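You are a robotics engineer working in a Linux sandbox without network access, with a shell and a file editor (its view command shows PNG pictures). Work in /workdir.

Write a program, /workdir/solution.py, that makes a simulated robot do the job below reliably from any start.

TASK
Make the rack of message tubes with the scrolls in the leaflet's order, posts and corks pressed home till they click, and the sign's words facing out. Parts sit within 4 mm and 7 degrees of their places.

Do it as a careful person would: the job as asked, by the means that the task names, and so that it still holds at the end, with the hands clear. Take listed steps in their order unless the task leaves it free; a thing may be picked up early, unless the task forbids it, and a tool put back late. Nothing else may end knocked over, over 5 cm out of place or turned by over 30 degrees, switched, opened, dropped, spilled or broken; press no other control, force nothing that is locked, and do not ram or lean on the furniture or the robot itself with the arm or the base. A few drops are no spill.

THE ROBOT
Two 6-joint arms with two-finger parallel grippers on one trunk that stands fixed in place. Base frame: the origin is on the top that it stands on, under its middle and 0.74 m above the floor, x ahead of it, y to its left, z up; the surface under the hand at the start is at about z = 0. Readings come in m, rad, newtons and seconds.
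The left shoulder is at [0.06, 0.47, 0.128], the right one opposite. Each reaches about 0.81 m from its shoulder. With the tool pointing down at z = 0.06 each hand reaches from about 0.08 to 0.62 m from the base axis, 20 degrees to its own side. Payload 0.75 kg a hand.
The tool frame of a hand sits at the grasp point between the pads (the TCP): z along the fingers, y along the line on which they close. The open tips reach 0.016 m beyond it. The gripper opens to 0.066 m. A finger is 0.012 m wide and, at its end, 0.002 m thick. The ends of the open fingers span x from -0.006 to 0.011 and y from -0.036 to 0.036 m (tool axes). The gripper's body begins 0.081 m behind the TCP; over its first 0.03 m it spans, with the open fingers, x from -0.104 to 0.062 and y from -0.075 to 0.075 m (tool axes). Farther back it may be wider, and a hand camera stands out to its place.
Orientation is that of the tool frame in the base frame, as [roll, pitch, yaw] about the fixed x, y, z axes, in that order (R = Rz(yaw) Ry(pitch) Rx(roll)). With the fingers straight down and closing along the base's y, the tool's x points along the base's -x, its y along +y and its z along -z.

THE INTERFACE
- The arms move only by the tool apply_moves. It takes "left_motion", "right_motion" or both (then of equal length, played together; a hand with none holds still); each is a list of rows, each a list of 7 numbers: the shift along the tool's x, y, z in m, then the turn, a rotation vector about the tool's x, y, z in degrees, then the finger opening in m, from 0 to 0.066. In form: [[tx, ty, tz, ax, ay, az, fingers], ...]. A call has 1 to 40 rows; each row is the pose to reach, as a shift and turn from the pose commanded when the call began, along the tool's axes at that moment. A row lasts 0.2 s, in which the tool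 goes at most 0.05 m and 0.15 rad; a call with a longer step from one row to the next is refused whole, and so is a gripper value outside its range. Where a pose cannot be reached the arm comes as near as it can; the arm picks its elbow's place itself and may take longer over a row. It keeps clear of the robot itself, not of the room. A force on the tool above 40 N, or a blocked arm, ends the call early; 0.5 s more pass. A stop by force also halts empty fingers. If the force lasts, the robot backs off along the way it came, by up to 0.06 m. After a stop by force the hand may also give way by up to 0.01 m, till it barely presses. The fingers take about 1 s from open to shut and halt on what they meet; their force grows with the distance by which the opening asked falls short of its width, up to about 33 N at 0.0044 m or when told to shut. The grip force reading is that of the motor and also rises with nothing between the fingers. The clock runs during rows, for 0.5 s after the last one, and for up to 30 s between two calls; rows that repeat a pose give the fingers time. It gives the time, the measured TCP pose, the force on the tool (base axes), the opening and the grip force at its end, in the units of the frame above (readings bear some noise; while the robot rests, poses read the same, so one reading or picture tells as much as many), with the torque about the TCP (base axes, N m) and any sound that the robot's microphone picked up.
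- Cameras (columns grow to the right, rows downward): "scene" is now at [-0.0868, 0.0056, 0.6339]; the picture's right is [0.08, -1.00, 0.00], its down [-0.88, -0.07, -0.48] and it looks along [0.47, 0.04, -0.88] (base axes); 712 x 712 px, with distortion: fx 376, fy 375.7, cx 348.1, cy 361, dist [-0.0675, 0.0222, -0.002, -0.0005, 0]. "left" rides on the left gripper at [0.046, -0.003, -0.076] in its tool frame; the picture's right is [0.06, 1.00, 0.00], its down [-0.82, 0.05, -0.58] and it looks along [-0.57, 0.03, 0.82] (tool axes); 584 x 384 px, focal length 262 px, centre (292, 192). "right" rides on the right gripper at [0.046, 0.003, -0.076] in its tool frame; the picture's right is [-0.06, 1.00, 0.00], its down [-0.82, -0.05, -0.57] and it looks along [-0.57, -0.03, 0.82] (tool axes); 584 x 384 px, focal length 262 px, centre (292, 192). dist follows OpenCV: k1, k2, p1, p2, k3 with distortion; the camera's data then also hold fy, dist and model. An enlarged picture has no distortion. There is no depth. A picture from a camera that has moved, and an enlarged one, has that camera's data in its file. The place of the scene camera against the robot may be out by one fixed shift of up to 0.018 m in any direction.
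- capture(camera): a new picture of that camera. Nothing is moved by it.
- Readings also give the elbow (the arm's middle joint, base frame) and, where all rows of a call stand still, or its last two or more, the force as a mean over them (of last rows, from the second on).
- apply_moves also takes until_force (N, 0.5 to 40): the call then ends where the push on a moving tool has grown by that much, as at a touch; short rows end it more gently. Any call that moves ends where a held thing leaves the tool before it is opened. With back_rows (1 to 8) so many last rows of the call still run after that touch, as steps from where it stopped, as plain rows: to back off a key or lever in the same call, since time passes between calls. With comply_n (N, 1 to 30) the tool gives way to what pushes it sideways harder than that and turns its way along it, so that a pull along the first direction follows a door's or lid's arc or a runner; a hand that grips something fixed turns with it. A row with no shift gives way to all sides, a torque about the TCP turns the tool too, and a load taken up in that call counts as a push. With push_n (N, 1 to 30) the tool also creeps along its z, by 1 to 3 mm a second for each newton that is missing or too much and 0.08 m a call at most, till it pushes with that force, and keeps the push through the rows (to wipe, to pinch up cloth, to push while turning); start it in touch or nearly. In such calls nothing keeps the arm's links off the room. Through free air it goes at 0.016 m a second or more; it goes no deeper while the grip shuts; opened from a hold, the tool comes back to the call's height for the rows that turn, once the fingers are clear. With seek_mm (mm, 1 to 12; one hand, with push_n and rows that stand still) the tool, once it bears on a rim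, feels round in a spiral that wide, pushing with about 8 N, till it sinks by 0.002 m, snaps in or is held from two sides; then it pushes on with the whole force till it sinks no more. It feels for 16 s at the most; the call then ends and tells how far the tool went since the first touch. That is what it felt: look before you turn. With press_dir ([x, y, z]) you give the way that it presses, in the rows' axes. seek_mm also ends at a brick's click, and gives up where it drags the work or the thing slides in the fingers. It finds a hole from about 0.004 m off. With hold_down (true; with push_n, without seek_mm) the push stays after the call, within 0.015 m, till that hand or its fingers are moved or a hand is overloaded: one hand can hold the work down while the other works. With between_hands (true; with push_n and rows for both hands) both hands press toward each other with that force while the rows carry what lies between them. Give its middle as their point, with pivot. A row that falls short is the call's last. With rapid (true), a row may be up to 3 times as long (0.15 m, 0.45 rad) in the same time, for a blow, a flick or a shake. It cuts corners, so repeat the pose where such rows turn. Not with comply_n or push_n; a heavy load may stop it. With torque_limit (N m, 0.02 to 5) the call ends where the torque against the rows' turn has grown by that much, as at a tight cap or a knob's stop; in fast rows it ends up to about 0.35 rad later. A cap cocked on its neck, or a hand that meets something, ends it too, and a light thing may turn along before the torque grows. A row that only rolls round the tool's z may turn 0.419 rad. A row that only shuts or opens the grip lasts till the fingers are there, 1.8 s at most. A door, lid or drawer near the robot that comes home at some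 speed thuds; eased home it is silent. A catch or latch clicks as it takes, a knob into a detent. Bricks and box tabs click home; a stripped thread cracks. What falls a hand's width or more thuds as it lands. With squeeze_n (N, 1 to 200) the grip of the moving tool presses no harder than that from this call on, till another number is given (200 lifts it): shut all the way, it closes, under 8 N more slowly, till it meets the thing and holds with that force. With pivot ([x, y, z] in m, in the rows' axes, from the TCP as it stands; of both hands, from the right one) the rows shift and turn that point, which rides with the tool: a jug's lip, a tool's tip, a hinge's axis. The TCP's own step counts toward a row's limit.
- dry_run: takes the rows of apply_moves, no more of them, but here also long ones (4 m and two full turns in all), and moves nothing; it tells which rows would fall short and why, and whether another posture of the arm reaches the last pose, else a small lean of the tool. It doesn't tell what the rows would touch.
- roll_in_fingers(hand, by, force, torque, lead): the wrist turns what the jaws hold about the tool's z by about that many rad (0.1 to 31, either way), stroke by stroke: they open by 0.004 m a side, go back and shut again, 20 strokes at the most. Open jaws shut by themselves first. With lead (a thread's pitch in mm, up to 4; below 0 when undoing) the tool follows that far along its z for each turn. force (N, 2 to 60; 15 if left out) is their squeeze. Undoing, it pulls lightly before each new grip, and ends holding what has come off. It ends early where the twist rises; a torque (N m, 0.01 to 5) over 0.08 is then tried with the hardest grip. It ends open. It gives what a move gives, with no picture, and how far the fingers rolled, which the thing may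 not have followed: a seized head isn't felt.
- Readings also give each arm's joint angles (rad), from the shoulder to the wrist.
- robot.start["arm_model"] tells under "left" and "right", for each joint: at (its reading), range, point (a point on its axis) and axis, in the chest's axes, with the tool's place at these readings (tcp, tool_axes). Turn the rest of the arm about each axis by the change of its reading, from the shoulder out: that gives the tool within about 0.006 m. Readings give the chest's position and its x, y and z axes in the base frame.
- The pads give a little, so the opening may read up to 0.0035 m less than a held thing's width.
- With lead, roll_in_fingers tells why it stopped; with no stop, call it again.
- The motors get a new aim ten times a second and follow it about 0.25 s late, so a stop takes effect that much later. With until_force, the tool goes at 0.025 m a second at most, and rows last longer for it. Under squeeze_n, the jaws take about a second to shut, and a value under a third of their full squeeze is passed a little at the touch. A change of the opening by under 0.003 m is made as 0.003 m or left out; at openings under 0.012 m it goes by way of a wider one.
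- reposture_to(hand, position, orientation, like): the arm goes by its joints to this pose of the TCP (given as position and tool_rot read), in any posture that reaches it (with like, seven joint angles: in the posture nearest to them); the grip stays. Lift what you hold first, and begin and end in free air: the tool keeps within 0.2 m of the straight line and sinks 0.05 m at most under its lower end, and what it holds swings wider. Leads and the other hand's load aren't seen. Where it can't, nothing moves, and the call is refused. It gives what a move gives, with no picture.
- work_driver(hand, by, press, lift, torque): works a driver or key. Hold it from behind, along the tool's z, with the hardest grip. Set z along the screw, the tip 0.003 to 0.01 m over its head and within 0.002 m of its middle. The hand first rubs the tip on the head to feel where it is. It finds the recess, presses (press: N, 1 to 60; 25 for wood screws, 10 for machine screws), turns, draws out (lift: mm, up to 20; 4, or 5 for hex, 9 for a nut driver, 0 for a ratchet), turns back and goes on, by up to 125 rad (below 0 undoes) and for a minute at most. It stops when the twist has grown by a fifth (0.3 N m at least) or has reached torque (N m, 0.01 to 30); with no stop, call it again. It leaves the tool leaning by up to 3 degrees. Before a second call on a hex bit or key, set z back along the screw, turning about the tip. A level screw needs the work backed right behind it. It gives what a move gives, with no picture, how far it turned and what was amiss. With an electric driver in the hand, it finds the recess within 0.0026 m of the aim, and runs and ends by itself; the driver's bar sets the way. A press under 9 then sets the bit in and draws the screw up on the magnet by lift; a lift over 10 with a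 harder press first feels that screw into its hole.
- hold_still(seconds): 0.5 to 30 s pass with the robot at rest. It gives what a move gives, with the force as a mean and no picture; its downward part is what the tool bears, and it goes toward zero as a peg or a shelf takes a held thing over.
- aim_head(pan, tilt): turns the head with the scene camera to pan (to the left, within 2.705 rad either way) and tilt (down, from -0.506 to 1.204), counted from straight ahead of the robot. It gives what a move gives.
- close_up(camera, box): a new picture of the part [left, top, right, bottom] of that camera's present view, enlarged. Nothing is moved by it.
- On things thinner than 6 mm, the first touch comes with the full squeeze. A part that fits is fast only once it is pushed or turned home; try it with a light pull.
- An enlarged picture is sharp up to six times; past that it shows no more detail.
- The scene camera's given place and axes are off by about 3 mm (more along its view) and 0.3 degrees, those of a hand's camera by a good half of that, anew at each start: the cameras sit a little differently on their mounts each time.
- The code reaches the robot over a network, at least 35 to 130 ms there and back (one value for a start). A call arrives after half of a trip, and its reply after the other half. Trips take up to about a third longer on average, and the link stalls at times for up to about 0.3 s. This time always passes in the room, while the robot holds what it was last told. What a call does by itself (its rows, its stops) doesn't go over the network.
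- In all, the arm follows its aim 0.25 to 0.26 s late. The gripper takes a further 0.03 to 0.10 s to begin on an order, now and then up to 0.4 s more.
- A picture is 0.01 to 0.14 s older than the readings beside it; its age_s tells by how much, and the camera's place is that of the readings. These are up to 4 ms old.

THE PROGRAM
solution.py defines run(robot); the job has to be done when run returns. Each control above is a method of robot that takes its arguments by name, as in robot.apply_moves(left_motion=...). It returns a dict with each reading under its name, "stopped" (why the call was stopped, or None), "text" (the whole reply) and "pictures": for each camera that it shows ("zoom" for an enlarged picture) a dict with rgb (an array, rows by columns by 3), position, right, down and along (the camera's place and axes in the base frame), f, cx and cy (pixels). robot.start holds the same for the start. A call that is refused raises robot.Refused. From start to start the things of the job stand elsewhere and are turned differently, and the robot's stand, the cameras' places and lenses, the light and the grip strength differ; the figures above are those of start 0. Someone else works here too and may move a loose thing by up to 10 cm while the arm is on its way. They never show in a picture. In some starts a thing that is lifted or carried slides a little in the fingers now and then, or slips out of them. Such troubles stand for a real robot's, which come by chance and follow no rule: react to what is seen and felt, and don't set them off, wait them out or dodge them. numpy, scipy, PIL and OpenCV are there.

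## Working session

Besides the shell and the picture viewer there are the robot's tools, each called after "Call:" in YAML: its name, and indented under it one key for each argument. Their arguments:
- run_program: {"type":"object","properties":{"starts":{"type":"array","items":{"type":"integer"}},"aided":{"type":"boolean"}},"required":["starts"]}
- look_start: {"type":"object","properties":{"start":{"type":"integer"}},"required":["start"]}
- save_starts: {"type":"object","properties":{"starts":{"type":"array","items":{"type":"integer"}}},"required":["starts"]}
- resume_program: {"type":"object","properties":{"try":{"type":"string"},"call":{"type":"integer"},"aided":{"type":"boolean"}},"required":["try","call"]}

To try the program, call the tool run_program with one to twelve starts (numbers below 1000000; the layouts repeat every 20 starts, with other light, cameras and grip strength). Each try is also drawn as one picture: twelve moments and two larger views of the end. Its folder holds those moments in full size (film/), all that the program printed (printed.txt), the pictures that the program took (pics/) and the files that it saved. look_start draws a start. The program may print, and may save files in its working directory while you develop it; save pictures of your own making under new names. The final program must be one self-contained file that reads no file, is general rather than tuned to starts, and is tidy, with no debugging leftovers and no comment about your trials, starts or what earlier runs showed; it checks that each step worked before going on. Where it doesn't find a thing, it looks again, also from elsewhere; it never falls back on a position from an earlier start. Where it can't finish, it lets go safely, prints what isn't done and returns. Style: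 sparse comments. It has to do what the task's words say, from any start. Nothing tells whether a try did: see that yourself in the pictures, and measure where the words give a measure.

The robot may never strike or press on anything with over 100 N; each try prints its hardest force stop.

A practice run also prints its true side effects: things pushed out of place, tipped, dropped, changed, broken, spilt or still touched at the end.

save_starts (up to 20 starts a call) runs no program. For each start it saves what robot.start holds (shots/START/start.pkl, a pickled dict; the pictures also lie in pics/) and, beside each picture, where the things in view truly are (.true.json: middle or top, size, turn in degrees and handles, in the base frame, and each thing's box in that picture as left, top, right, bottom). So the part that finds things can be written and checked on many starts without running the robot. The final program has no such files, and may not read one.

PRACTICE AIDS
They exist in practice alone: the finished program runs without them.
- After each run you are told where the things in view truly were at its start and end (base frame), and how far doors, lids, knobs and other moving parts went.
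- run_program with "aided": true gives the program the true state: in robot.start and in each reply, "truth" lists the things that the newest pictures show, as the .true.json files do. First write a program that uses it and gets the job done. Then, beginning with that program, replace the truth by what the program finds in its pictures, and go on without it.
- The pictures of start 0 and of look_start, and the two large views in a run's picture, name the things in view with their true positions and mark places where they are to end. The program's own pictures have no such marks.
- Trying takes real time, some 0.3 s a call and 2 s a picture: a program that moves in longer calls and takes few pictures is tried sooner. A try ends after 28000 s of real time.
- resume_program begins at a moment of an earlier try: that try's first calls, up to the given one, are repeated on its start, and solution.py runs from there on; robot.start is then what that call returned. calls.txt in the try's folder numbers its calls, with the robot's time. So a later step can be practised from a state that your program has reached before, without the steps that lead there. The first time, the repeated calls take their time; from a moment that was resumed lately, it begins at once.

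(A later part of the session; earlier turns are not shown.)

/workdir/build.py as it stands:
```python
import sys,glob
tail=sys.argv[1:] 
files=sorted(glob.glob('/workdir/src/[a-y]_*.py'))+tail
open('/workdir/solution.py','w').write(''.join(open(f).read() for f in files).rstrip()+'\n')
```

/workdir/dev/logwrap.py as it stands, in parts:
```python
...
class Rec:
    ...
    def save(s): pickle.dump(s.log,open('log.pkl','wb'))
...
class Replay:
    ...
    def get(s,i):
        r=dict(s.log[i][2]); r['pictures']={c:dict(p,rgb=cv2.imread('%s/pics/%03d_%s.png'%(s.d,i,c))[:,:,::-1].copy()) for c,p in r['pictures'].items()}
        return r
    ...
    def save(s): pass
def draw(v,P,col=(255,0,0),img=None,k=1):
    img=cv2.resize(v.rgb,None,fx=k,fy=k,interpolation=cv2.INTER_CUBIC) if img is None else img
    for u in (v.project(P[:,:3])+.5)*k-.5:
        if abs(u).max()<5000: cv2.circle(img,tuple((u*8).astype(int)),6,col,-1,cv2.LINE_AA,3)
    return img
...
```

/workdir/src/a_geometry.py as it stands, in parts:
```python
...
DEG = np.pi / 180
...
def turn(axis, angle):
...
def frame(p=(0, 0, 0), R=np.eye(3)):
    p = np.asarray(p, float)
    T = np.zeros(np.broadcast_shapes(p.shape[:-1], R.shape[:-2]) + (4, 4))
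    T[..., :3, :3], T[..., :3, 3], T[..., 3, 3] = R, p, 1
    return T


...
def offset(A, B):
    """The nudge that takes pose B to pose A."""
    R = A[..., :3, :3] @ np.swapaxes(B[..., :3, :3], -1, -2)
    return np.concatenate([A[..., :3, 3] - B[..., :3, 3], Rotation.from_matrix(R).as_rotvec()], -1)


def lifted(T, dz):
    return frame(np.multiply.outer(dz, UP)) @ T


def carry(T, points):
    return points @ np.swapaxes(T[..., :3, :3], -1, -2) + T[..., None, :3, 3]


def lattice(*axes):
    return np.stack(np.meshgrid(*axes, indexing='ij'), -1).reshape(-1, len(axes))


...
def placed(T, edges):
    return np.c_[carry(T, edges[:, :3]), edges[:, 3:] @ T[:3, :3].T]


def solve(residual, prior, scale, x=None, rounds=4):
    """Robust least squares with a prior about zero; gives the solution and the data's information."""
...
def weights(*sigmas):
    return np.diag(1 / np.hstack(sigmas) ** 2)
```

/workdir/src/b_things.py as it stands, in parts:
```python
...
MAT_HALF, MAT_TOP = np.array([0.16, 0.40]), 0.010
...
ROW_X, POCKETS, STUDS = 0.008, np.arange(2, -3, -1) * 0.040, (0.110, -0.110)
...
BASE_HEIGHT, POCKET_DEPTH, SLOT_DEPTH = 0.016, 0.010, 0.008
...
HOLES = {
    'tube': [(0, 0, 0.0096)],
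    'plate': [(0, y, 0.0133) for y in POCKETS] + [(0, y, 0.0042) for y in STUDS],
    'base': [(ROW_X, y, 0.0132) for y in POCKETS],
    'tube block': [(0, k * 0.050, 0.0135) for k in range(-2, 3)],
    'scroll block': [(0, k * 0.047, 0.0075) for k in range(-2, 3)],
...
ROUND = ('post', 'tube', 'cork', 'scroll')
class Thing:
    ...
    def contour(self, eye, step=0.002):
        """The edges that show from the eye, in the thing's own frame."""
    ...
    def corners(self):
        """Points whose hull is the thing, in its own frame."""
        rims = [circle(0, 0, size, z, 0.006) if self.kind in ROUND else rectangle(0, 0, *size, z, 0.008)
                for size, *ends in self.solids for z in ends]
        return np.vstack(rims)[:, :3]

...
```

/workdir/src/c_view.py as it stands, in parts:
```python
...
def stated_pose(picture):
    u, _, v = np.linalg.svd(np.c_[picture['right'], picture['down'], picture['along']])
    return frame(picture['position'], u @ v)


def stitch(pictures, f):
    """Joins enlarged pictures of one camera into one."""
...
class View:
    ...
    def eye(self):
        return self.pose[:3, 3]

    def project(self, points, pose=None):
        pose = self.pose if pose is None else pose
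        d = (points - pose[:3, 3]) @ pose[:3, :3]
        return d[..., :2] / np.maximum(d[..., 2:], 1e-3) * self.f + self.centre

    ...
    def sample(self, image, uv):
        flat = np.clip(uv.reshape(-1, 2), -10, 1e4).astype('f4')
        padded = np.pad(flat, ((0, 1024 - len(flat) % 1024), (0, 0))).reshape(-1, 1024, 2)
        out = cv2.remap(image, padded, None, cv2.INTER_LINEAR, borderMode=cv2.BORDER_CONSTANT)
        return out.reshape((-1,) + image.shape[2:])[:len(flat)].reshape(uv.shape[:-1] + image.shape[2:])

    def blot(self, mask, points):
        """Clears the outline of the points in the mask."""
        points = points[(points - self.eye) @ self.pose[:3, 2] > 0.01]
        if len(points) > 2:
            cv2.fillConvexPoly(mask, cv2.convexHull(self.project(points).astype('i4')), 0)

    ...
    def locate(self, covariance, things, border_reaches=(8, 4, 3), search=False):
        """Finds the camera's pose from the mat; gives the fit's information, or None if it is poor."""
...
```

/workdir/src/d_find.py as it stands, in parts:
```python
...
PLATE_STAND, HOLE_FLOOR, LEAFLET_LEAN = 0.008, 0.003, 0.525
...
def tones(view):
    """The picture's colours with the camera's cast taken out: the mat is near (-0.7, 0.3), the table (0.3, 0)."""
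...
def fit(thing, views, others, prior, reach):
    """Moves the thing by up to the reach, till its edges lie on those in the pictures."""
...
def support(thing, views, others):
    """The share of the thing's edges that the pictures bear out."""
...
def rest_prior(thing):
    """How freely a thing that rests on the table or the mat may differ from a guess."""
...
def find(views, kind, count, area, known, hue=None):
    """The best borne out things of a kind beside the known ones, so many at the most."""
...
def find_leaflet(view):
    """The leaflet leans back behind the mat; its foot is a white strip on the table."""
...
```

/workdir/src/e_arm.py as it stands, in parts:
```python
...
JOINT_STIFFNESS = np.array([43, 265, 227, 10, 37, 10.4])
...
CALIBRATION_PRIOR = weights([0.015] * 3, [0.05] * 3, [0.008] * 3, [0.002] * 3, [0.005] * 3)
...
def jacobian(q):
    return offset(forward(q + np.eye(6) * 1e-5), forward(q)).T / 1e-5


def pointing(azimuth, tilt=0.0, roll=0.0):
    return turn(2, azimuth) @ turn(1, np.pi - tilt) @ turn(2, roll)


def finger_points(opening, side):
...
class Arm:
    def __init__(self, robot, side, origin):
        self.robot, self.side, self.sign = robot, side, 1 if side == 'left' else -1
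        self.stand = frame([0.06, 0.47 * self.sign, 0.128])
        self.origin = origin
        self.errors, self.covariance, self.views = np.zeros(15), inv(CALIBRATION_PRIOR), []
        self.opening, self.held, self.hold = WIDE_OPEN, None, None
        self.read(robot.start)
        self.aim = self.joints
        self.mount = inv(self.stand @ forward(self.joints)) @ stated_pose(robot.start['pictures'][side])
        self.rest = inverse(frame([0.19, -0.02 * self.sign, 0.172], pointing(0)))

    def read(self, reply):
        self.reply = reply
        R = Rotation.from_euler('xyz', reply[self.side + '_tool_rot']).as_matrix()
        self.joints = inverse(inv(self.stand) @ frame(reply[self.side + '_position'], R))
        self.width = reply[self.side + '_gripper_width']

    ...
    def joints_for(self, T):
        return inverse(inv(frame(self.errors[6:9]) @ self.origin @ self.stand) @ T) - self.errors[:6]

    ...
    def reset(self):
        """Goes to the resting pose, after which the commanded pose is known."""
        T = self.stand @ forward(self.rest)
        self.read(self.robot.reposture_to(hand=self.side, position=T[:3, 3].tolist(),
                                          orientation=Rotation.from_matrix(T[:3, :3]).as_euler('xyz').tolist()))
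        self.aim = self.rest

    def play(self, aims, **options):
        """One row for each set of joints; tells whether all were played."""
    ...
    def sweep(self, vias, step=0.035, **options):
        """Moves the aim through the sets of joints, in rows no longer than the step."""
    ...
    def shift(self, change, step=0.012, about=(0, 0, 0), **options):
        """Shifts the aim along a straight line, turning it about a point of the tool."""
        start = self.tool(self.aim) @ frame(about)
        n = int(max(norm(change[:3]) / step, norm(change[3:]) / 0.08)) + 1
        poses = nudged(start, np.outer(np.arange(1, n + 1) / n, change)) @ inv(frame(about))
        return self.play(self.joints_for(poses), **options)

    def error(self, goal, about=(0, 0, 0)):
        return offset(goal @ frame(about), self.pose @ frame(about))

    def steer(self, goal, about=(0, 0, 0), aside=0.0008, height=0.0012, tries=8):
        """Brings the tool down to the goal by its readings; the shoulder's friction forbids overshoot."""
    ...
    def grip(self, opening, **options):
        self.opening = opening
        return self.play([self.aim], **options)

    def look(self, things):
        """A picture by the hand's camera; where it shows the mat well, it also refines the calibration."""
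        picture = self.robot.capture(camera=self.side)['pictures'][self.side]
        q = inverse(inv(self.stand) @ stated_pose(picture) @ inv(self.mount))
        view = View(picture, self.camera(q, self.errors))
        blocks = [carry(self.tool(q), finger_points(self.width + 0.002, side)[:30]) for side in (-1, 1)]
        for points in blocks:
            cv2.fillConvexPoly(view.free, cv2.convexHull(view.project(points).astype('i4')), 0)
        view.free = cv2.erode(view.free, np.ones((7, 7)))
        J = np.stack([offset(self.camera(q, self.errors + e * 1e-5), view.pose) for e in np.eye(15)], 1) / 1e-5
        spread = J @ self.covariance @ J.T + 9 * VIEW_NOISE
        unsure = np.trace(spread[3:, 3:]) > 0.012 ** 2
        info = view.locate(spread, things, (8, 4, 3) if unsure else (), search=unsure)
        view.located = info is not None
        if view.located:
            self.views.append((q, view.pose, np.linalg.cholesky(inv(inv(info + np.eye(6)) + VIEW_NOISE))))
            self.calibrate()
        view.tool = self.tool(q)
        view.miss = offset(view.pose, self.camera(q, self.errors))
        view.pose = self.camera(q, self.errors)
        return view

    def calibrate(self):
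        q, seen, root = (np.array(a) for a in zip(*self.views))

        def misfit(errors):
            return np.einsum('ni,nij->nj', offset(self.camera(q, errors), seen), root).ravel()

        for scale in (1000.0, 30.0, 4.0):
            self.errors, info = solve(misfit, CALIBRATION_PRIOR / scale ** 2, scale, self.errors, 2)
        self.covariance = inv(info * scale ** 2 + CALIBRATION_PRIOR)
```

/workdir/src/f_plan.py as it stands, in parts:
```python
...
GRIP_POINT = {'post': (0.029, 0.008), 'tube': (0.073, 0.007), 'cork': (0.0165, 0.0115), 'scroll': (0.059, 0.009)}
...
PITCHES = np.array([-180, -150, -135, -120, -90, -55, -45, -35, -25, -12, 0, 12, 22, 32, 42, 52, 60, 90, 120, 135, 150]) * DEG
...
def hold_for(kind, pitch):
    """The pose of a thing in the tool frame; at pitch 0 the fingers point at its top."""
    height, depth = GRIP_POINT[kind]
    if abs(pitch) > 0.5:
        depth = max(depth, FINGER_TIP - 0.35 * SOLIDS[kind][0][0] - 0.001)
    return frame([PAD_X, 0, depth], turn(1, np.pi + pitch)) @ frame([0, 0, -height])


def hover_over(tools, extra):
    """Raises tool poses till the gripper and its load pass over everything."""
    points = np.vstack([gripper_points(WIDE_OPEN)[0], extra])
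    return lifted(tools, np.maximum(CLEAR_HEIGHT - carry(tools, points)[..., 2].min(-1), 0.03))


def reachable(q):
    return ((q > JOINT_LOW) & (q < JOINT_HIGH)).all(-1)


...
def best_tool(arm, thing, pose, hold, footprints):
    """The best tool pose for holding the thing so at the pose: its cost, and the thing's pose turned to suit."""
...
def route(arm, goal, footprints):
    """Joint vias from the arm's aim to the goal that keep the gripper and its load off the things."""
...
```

```bash
cd /workdir/src && cat > g_site.py <<'EOF'
# ---------------------------------------------------------------- the workplace

MAT_AREA = (-MAT_HALF, MAT_HALF)
WORK_AREA = (np.array([-0.27, -0.52]), np.array([0.28, 0.54]))
# Places of the left hand over the mat (x, y, azimuth, tilt) from which its camera surveys it.
TOUR = [(-0.10, 0.22, 0, 0), (0.06, 0.25, 0, 0.1), (-0.03, 0.08, -1.5, 0.45), (0.0, 0.28, 1.4, 0), (-0.02, 0.2, 2.0, -0.2)]


class Trouble(Exception):
    """A step can't be done."""


class Site:
    """What is known of the table, and the looking that keeps it so."""

    def __init__(self, robot):
        self.robot, self.things, self.stands = robot, [], []
        self.arms = [Arm(robot, side) for side in ('left', 'right')]
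        for arm in self.arms:
            arm.reset()
        robot.aim_head(pan=0.0, tilt=0.9)
        self.raw = robot.capture(camera='scene')['pictures']['scene']
        self.find_mat()
        for kind in ('base', 'plate', 'tube block', 'scroll block', 'sign'):
            self.things += find([self.scene], kind, 1, MAT_AREA, self.things)

    def all(self, kind):
        return [t for t in self.things if t.kind == kind]

    def one(self, kind):
        if not self.all(kind):
            raise Trouble('the %s is not to be seen' % kind)
        return self.all(kind)[0]

    def footprints(self, *without):
        robot = [(0.03, 0, 0.03, 0.7), (0.03, 0, 0.055, 0.03), (0.06, 0.47, 0.125, 0.03), (0.06, -0.47, 0.125, 0.03),
                 (0.06, 0.47, 0.08, 0.2), (0.06, -0.47, 0.08, 0.2)]
        rows = [(*(self.origin @ [x, y, 0, 1])[:2], 0, 0, 0, r, top) for x, y, r, top in robot]
        return rows + self.stands + [row for t in self.things if t not in without for row in t.footprints()]

    def zoom(self, points, eye, least=0.0):
        """An enlarged picture of the scene camera that takes in the points."""
        d = carry(inv(eye), points)
        uv = d[:, :2] / d[:, 2:]
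        middle, half = (uv.min(0) + uv.max(0)) / 2, max(np.ptp(uv, axis=0).max() / 2, least)
        k1, k2 = self.raw.get('dist', [0, 0])[:2]
        r2 = middle @ middle
        centre = middle * (1 + k1 * r2 + k2 * r2 ** 2) * self.raw['f'] + [self.raw['cx'], self.raw['cy']]
        size = self.raw['rgb'].shape[0]
        half = np.clip(half * self.raw['f'], size / 12, size / 2 - 1)
        centre = np.clip(centre, half, size - half)
        box = np.r_[centre - half, centre + half].round().astype(int).tolist()
        return self.robot.close_up(camera='scene', box=box)['pictures']['zoom']

    def panorama(self):
        (x0, y0), (x1, y1) = WORK_AREA
        strips = [lattice([x0, x1], [y], [0, 0.04]) for y in np.linspace(y0, y1, 7)[1::2]]
        pictures = [self.zoom(np.vstack([s, s + [0, 0.06, 0], s - [0, 0.06, 0]]), self.eye) for s in strips]
        self.scene = View(stitch(pictures, np.median([p['f'] for p in pictures])), self.eye)
        return self.scene

    def find_mat(self):
        stated = stated_pose(self.raw)
        picture = self.zoom(lattice([0.12, 0.72], [-0.45, 0.45], [0, 0.1]), stated)
        view = View(picture, stated)
        cells = lattice(np.arange(0, 0.8, 0.003), np.arange(-0.7, 0.7, 0.003), [MAT_TOP])
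        teal = view.sample(view.teal * (view.green > 0.12), view.project(cells)).reshape(len(np.unique(cells[:, 0])), -1) > 0.5
        count, labels, stats, _ = cv2.connectedComponentsWithStats(cv2.morphologyEx(teal.astype('u1'), cv2.MORPH_OPEN, np.ones((3, 3))))
        if count < 2:
            raise Trouble('the mat is not to be seen')
        centre, _, angle = cv2.minAreaRect(cells[labels.ravel() == 1 + stats[1:, 4].argmax(), :2].astype('f4'))
        view.pose = inv(frame([*centre, 0], turn(2, ((angle + 45) % 90 - 45) * DEG))) @ stated
        view.locate(inv(weights([0.02] * 3, [0.02] * 3)), [], (16, 8, 4, 2))
        self.eye = view.pose
        if self.panorama().locate(inv(weights([0.01] * 3, [0.01] * 3)), [], (10, 4)) is None:
            raise Trouble("the mat's grid can't be made out")
        self.eye = view.pose = self.scene.pose
        origin = self.eye @ inv(stated)
        yaw = turn(2, np.arctan2(origin[1, 0], origin[0, 0]))
        self.origin = frame((self.eye[:3, 3] - yaw @ stated[:3, 3]) * [1, 1, 0], yaw)
        for arm in self.arms:
            arm.origin = self.origin
        leaflet = find_leaflet(view)
        if leaflet is None:
            raise Trouble('the leaflet is not to be seen')
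        self.things.append(leaflet)

    def travel(self, arm, joints):
        for other in self.arms:
            if other is not arm:
                self.park(other)
        arm.sweep(route(arm, joints, self.footprints(arm.held)))

    def park(self, arm):
        if arm.aim is not arm.rest:
            arm.sweep(route(arm, arm.rest, self.footprints(arm.held)))
            arm.aim = arm.rest

    def tour(self, arm, stops=TOUR):
        views = []
        for x, y, azimuth, tilt in stops:
            joints = arm.joints_for(frame([x, y * arm.sign, 0.21], pointing(azimuth * arm.sign, tilt)))
            if reachable(joints):
                self.travel(arm, joints)
                arm.play([arm.aim])
                views.append(arm.look(self.things))
        return [view for view in views if view.located]

    def find_scrolls(self):
        block = self.one('scroll block')
        for x, y, _ in HOLES['scroll block']:
            scroll = Thing('scroll', block.pose @ frame([x, y, HOLE_FLOOR]))
            upper = carry(scroll.pose, lattice([0], [-0.002, 0, 0.002], np.linspace(0.042, 0.058, 8)))
            scroll.hue = tuple(np.median(self.scene.sample(tones(self.scene), self.scene.project(upper)), 0))
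            self.things.append(scroll)

    def survey(self):
        views = [self.scene] + [view for arm in self.arms for view in self.tour(arm)]
        self.find_scrolls()
        for kind, count in (('tube', 5), ('post', 2), ('cork', 5)):
            self.things += find(views, kind, count, WORK_AREA, self.things)
        return views


EOF
cat > h_hands.py <<'EOF'
# ---------------------------------------------------------------- handling

SQUEEZE = {'post': 33, 'tube': 20, 'cork': 33, 'scroll': 8, 'plate': 25, 'sign': 15}


def in_axes(prior, R):
    """A prior given along the axes R, in the mat's axes."""
    both = np.kron(np.eye(2), R)
    return both @ prior @ both.T


def rise(site, arm):
    load = carry(arm.hold, arm.held.corners()) if arm.held else np.zeros((0, 3))
    height = hover_over(arm.pose, load)[2, 3]
    arm.shift(np.r_[0, 0, max(height + 0.025 - arm.tool(arm.aim)[2, 3], 0.01), 0, 0, 0], step=0.02)


def come_over(site, arm, tool):
    load = carry(arm.hold, arm.held.corners()) if arm.held else np.zeros((0, 3))
    site.travel(arm, arm.joints_for(lifted(hover_over(tool, load), 0.018)))


def see_hold(site, arm, reach=0.005):
    """Measures how the thing sits in the fingers; gives how well the picture bears it out."""
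    thing = arm.held
    thing.pose = arm.pose @ arm.hold
    view = arm.look(site.things)
    thing.pose = view.tool @ arm.hold
    fit(thing, [view], [], in_axes(weights([0.002, 0.001, 0.002], [0.015, 0.05, 0.015]), view.tool[:3, :3]), reach)
    hold = inv(view.tool) @ thing.pose
    note('hold', thing.kind, offset(hold @ frame([0, 0, thing.length / 2]), arm.hold @ frame([0, 0, thing.length / 2])) * 1e3, support(thing, [view], []), view.located, view.miss * 1e3)
    picture(view, [thing])
    arm.hold = hold
    return view


def pick(site, arm, thing, hold):
    _, pose = best_tool(arm, thing, thing.pose, hold, site.footprints(thing))
    tool = pose @ inv(hold)
    arm.opening = 2 * thing.radius + 0.012
    come_over(site, arm, tool)
    top = carry(thing.pose, thing.corners())[:, 2].max()
    arm.steer(lifted(tool, top + 0.03 - tool[2, 3]), aside=0.004, height=0.01)
    view = arm.look(site.things)
    before = thing.middle
    fit(thing, [view], site.things, rest_prior(thing), 0.007)
    note('see', thing.kind, (thing.middle - before) * 1e3, support(thing, [view], site.things), view.located, view.miss * 1e3)
    picture(view, [thing])
    _, pose = best_tool(arm, thing, thing.pose, hold, site.footprints(thing))
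    tool = pose @ inv(hold)
    arm.steer(lifted(tool, top + 0.022 - tool[2, 3]), aside=0.002, height=0.005)
    ok = arm.steer(tool)
    note('at', ok, arm.error(tool) * 1e3)
    arm.grip(0, squeeze_n=SQUEEZE[thing.kind])
    note('shut', arm.width, arm.reply[arm.side + '_gripper_force'], arm.error(tool) * 1e3)
    hold = inv(arm.pose) @ pose
    hold[1, 3] -= (hold @ [0, 0, GRIP_POINT[thing.kind][0], 1])[1]
    arm.held, arm.hold = thing, hold
    see_hold(site, arm)
    rise(site, arm)


def aimed(arm, thing, pose):
    """The tool pose nearest the present one that puts the held thing at the pose."""
    if thing.kind in ROUND:
        now = arm.pose @ arm.hold
        R = now[:3, :3].T @ pose[:3, :3]
        pose = pose @ frame(R=turn(2, np.arctan2(R[0, 1] - R[1, 0], R[0, 0] + R[1, 1])))
    return pose @ inv(arm.hold)


def bring(site, arm, pose, gap):
    """Carries the held thing to the gap above the pose, measuring its hold on the way."""
    thing = arm.held
    _, pose = best_tool(arm, thing, pose, arm.hold, site.footprints(thing))
    come_over(site, arm, pose @ inv(arm.hold))
    arm.steer(lifted(pose, gap + 0.014) @ inv(arm.hold), aside=0.002, height=0.006)
    see_hold(site, arm)
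    tool = pose @ inv(arm.hold)
    ok = arm.steer(lifted(tool, gap), about=arm.hold[:3, 3], aside=0.0005)
    note('over', ok, arm.error(lifted(tool, gap), arm.hold[:3, 3]) * 1e3)
    return tool


def let_go(site, arm):
    thing = arm.held
    thing.pose = arm.pose @ arm.hold
    arm.held = None
    arm.grip(2 * thing.radius + 0.010)


EOF
cd /workdir; python3 - <<'EOF'
p='src/e_arm.py'; s=open(p).read()
s=s.replace("def __init__(self, robot, side, origin):","def __init__(self, robot, side):").replace("self.origin = origin\n","self.origin = np.eye(4)\n")
s=s.replace("""        blocks = [carry(self.tool(q), finger_points(self.width + 0.002, side)[:30]) for side in (-1, 1)]
        for points in blocks:
            cv2.fillConvexPoly(view.free, cv2.convexHull(view.project(points).astype('i4')), 0)
""","""        for side in (-1, 1):
            view.blot(view.free, carry(self.tool(q), finger_points(self.width + 0.002, side)))
""")
s=s.replace("""        for scale in (1000.0, 30.0, 4.0):
            self.errors, info = solve(misfit, CALIBRATION_PRIOR / scale ** 2, scale, self.errors, 2)
        self.covariance = inv(info * scale ** 2 + CALIBRATION_PRIOR)""","""        for scale in (300.0, 20.0, 4.0):
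            self.errors, info = solve(misfit, CALIBRATION_PRIOR / scale ** 2, scale, self.errors, 2)
        self.covariance = inv(info * scale ** 2 + CALIBRATION_PRIOR)""")
open(p,'w').write(s)
EOF
cat > dev/devtail.py <<'EOF'
import sys,os,time,pickle; sys.path.insert(0,'/workdir/dev')
import logwrap
np.set_printoptions(precision=1,suppress=True,linewidth=200)
ROBOT=None; T0=time.time(); LOG=[]
def calls(): return len(ROBOT.log)-1 if isinstance(ROBOT,logwrap.Rec) else ROBOT.i
def note(*a):
    t='[%d] '%calls()+' '.join('%.3g'%x if isinstance(x,(float,np.floating)) else str(x) for x in a)
    if isinstance(ROBOT,logwrap.Rec): open('notes.txt','a').write(t+'\n')
    else: LOG.append(t)
def picture(view,things,k=1):
    img=None
    for t in things: img=logwrap.draw(view,placed(t.pose,t.contour(view.eye)),img=img,k=k)
    d='' if isinstance(ROBOT,logwrap.Rec) else '/workdir/v/'
    cv2.imwrite(d+'o%03d.jpg'%calls(),(view.rgb if img is None else img)[:,:,::-1],[1,92])
def wrap(robot):
    global ROBOT
    ROBOT=robot if isinstance(robot,logwrap.Replay) else logwrap.Rec(robot); return ROBOT
EOF
cat > dev/x1.py <<'EOF'
def run(robot):
    robot=wrap(robot)
    try: body(robot)
    finally: robot.save()
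def bear(arm,tool,about,tag,forces):
    last=0
    for F in forces:
        q=arm.joints; J=jacobian(q); R=(arm.origin)[:3,:3]
        lever=R.T@(arm.pose[:3,:3]@about); f=np.array([0,0,-(F-last)]); last=F
        arm.sweep([arm.aim+J.T@np.r_[f,np.cross(lever,f)]/JOINT_STIFFNESS],step=.005)
        note(tag,F,'err',arm.error(tool,about)*1e3,'dq',(arm.aim-arm.joints)*1e3,arm.reply[arm.side+'_ft_force'],re.findall(r'[^\n]*(?:click|sound|thud)[^\n]*',arm.reply['text']))
def body(robot):
    site=Site(robot); views=site.survey()
    for a in site.arms: note(a.side,len(a.views),a.errors*1e3,np.sqrt(np.diag(a.covariance))*1e3)
    for v in views[1:]: note('miss',v.miss*1e3)
    picture(site.scene,site.things)
    base=site.one('base'); arm=site.arms[0]
    post=max(site.all('post'),key=lambda t:t.middle[1])
    spot=frame([-.04,.2,MAT_TOP])
    opts=[(best_tool(arm,post,post.pose,hold_for('post',p),site.footprints(post))[0]+best_tool(arm,post,spot,hold_for('post',p),site.footprints(post))[0],p/DEG) for p in PITCHES]
    note([(round(c,1),round(p)) for c,p in opts if c<99])
    pick(site,arm,post,hold_for('post',min(opts)[1]*DEG))
    tool=bring(site,arm,spot,.004); arm.steer(tool,arm.hold[:3,3]); note('down',arm.error(tool,arm.hold[:3,3])*1e3)
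    let_go(site,arm); rise(site,arm); post.pose=spot
    pick(site,arm,post,hold_for('post',0))
    tool=bring(site,arm,base.pose@frame([ROW_X,STUDS[0],BASE_HEIGHT]),.013)
    for k in range(7):
        e=arm.error(tool,arm.hold[:3,3]); e[2]=-.003; e[3:]*=.5; arm.shift(e,about=arm.hold[:3,3]); note('in',arm.error(tool,arm.hold[:3,3])*1e3,(arm.aim-arm.joints)*1e3,arm.reply[arm.side+'_ft_force'])
    note(arm.reply['text'])
    bear(arm,tool,arm.hold[:3,3],'press',[4,8,12,16,20,24,28,0]); see_hold(site,arm)
    let_go(site,arm); rise(site,arm); site.park(arm)
EOF
python3 build.py dev/devtail.py dev/x1.py; python3 -c "import solution"
```

```text
(no output)
```

Call:
run_program:
  starts: [1]
  aided: true

```text
start 1: the program ran to its end; ended at 766 s after 193 calls; force stops 3, the hardest at 45 N; side effects: none; picture: runs/007_start1/film.png
truly, at the start (base frame, m): rack top plate middle [0.27, 0.015, 0.021], turned -90.0 degrees; message tube middle [0.371, 0.306, 0.053], turned -169.0 degrees; pink message scroll middle [0.437, -0.292, 0.046], turned -90.0 degrees; message tube middle [0.489, 0.397, 0.053], turned 82.0 degrees; yellow message scroll middle [0.437, -0.151, 0.046], turned -90.0 degrees; message tube middle [0.351, 0.247, 0.053], turned 26.0 degrees; green message scroll middle [0.437, -0.339, 0.046], turned -90.0 degrees; message tube middle [0.483, 0.153, 0.053], turned 164.0 degrees; blue message scroll middle [0.437, -0.198, 0.046], turned -90.0 degrees; message tube middle [0.5, 0.091, 0.053], turned 12.0 degrees; purple message scroll middle [0.437, -0.245, 0.046], turned -90.0 degrees; rack sign middle [0.27, -0.225, 0.025], turned -90.0 degrees; rack post middle [0.277, 0.167, 0.019], turned 40.0 degrees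; rack post middle [0.268, 0.212, 0.019], turned 153.0 degrees; cork stopper middle [0.501, 0.347, 0.021], turned 47.0 degrees; cork stopper middle [0.351, 0.386, 0.021], turned 54.0 degrees
truly, at the end (base frame, m): rack top plate middle [0.27, 0.015, 0.021], turned -90.0 degrees; message tube middle [0.371, 0.306, 0.053], turned -169.0 degrees; pink message scroll middle [0.437, -0.292, 0.046], turned -90.0 degrees; message tube middle [0.489, 0.397, 0.053], turned 82.0 degrees; yellow message scroll middle [0.437, -0.151, 0.046], turned -90.0 degrees; message tube middle [0.349, 0.236, 0.053], turned 9.0 degrees; green message scroll middle [0.437, -0.339, 0.046], turned -90.0 degrees; message tube middle [0.483, 0.153, 0.053], turned 164.0 degrees; blue message scroll middle [0.437, -0.198, 0.046], turned -90.0 degrees; message tube middle [0.5, 0.091, 0.053], turned 11.0 degrees; purple message scroll middle [0.437, -0.245, 0.046], turned -90.0 degrees; rack sign middle [0.27, -0.225, 0.025], turned -90.0 degrees; rack post middle [0.279, 0.167, 0.019], turned 10.0 degrees; rack post middle [0.267, 0.214, 0.019], turned 123.0 degrees; cork stopper middle [0.501, 0.347, 0.021], turned 47.0 degrees; cork stopper middle [0.351, 0.386, 0.021], turned 54.0 degrees
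left arm stopped: stopped in row 10 (left hand): the force on the tool passed its limit at 41 N (the readings are from after the stop); the commanded pose is now the measured one
left arm stopped: stopped in row 4 (left hand): the force on the tool passed its limit at 45 N (the readings are from after the stop); the commanded pose is now the measured one
left arm stopped: stopped in row 4 (left hand): the force on the tool passed its limit at 40 N (the readings are from after the stop); the commanded pose is now the measured one
```

```bash
cd /workdir; cut -c1-230 runs/007_start1/notes.txt | head -70; awk 'NR%12==0' runs/007_start1/calls.txt
```

```text
[39] left 5 [-1.4 -3.4  9.7 21.2 -4.5 39.3 -8.2  2.9  3.9  0.5  3.1  0.6 -1.4 -0.4 -0.9] [1.4 2.4 3.5 0.7 2.7 5.2 0.6 0.6 1.4 0.2 0.3 1.  0.7 2.9 4.1]
[39] right 5 [ 6.1  2.1 -4.6 -4.3  1.7 60.  -1.4  6.8 -5.5 -0.2 -1.7 -2.2 -2.9  0.3  1.5] [1.4 2.5 3.7 0.6 2.9 5.1 0.6 0.7 1.5 0.2 0.3 1.1 0.6 2.9 4.1]
[39] miss [-0.  0. -0. -0. -0. -0.]
[39] miss [ 0.1  0.2  0.  -0.7  0.  -0.1]
[39] miss [-0.3 -0.  -0.6 -0.3 -0.9  0.1]
[39] miss [-0.2  0.1  0.3 -0.5 -0.6 -0.5]
[39] miss [0.  0.9 0.4 0.4 0.6 0.1]
[39] miss [-0.  0. -0. -0. -0. -0.]
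[39] miss [ 0.  -0.  -0.   0.2  0.3 -0.1]
[39] miss [ 0.3  0.1  0.5 -0.7  0.7  0.2]
[39] miss [-0.4  0.2 -0.1 -0.7  0.5 -0.5]
[39] miss [-0.1  0.5 -0.1 -0.7 -0.4 -0.5]
[39] []
[43] see post [0. 0. 0.] 0 False [0. 0. 0. 0. 0. 0.]
[45] at False [ -2.3  -0.8 -93.7  66.4  37.1   6.7]
[46] shut 0 20.4 [ -2.9  -2.3 -96.2  57.1  28.1   4.4]
[47] hold post [ 0. -0.  0. -0.  0.  0.] 0 False [0. 0. 0. 0. 0. 0.]
[58] hold post [-0.  0.  0. -0.  0. -0.] 0 False [0. 0. 0. 0. 0. 0.]
[66] over False [  133.7    -2.8  -201.5  1394.7  1015.2 -2159. ]
[74] down [  161.3     6.7  -209.3  1214.7  1000.1 -1921.8]
[95] see post [0. 0. 0.] 0 False [0. 0. 0. 0. 0. 0.]
[127] at False [ 615.4  -74.3 -308.4  -13.2    5.7   -0.7]
[128] shut 0 20.2 [ 614.5  -73.9 -309.4   -9.8    9.4    2.3]
[129] hold post [ 0. -0.  0. -0.  0.  0.] 0 False [0. 0. 0. 0. 0. 0.]
[148] hold post [ 0.  0.  0.  0. -0.  0.] 0 False [0. 0. 0. 0. 0. 0.]
[164] over False [ 911.3 -278.9  261.3   22.1  -31.9   -6.9]
[166] in [ 918.9 -290.2  243.3    7.3  -41.6   -2.5] [ 2579.2  1888.9 -2257.1  -255.6   629.3  4019.6] [5.2, 1.0, -0.2]
[169] in [ 920.1 -301.3  241.9  -10.7  -43.2    1. ] [ 2578.5  1886.5 -2254.4  -225.3   607.9  4013.6] [1.0, -2.0, -2.1]
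[172] in [ 914.8 -309.8  245.2  -29.9  -35.8   -0.8] [ 2567.2  1887.1 -2258.4  -205.1   576.3  4001.8] [-6.0, -3.3, -0.3]
[175] in [ 901.4 -324.6  252.9  -48.   -14.7   14.7] [ 2554.3  1891.3 -2261.6  -200.8   527.   3975.1] [-5.9, 0.2, -3.2]
[177] in [ 886.8 -327.2  260.6  -56.7    4.6   15.8] [ 2526.3  1902.  -2270.7  -220.1   485.4  3942.3] [-9.3, -0.6, -0.4]
[179] in [ 868.4 -324.3  272.3  -53.6   32.8   14.6] [ 2512.4  1910.3 -2279.4  -261.6   449.1  3929.2] [-7.7, -3.2, -1.8]
[181] in [ 856.  -313.5  280.5  -38.4   53.     7.1] [ 2509.9  1916.9 -2283.6  -315.3   435.8  3933.3] [-5.5, -1.2, -0.1]
[181] t: 749.3
left_position: [-0.1026, 0.4283, 0.1113]
left_tool_rot: [3.086, 0.037, -3.1]
left_ft_force: [-5.5, -1.2, -0.1]
left_wrist_torque: [0.06, 0.41, 0.03]
left_gripper_width: 0.0
left_gripper_force: 20.4
left_joint angles: [2.836, -0.541, 0.0, 2.47, 0.047, 1.262, 2.864]
left_elbow: [0.1581, 0.5011, 0.4159]
right_position: [0.253, -0.4483, 0.295]
right_tool_rot: [-3.14, -0.017, 3.141]
right_ft_force: [-0.1, 1.0, 0.1]
right_wrist_torque: [0.01, 0.01, -0.03]
right_gripper_width: 0.066
right_gripper_force: 0.1
right_joint angles: [0.112, -0.503, 0.0, 1.82, 0.0, 1.843, 0.11]
right_elbow: [-0.032, -0.48, 0.4201]
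left joints allow a turn about the tool's z of: [5.934, -0.175]
chest position: [0.0, -0.0001, 0.1281]
chest axes: [[1.0, 0.0, 0.0], [0.0, 1.0, 0.0], [0.0, 0.0, 1.0]]
head pan, tilt: [-0.002, 0.899]
stops so far: 3, the hardest at 45 N
[182] press 4 err [ 855.5 -313.   280.9  -38.4   54.     6. ] dq [ 2508.7  1924.4 -2272.6  -265.7   470.9  3925. ] [-7.0, -1.5, 6.3] []
[183] press 8 err [ 855.4 -313.   281.   -38.4   54.     6. ] dq [ 2508.6  1932.3 -2262.3  -215.8   507.   3916.6] [-7.0, -2.5, 6.8] []
[184] press 12 err [ 855.4 -313.   281.   -38.4   54.     6. ] dq [ 2508.6  1940.1 -2251.4  -166.    542.9  3908.3] [-6.9, -3.8, 6.5] []
[185] press 16 err [ 855.7 -313.4  280.6  -38.4   53.     7.1] dq [ 2508.3  1948.5 -2241.1  -115.9   579.4  3898.8] [-6.3, -2.2, 6.9] []
[186] press 20 err [ 855.7 -313.4  280.6  -38.4   53.     7.1] dq [ 2508.3  1956.3 -2230.2   -65.7   615.3  3890.5] [-6.7, -2.0, 5.5] []
[187] press 24 err [ 855.7 -313.4  280.6  -38.4   53.     7.1] dq [ 2508.3  1964.  -2219.4   -15.6   651.2  3882.3] [-6.5, -3.0, 6.3] []
[188] press 28 err [ 855.7 -312.6  280.7  -36.4   53.     7.1] dq [ 2510.5  1972.2 -2208.7    32.6   687.5  3876.8] [-6.3, -1.4, 5.4] []
[189] press 0 err [ 561.7 -436.2  314.4 -210.6  518.3  171.1] dq [ 2417.1  1906.5 -2116.4  -383.1  -217.2  3676.1] [7.6, 6.2, -7.9] []
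[190] hold post [-0. -0.  0. -0. -0.  0.] 0 False [0. 0. 0. 0. 0. 0.]
12 12.0 s apply_moves
24 30.6 s apply_moves
36 47.8 s capture
48 74.7 s apply_moves
60 85.2 s apply_moves
72 96.5 s apply_moves
84 135.1 s apply_moves
96 200.6 s apply_moves
108 274.7 s apply_moves
120 349.3 s apply_moves
132 407.6 s apply_moves
144 465.4 s apply_moves
156 559.0 s apply_moves
168 661.2 s apply_moves
180 741.1 s apply_moves
192 765.0 s apply_moves
```

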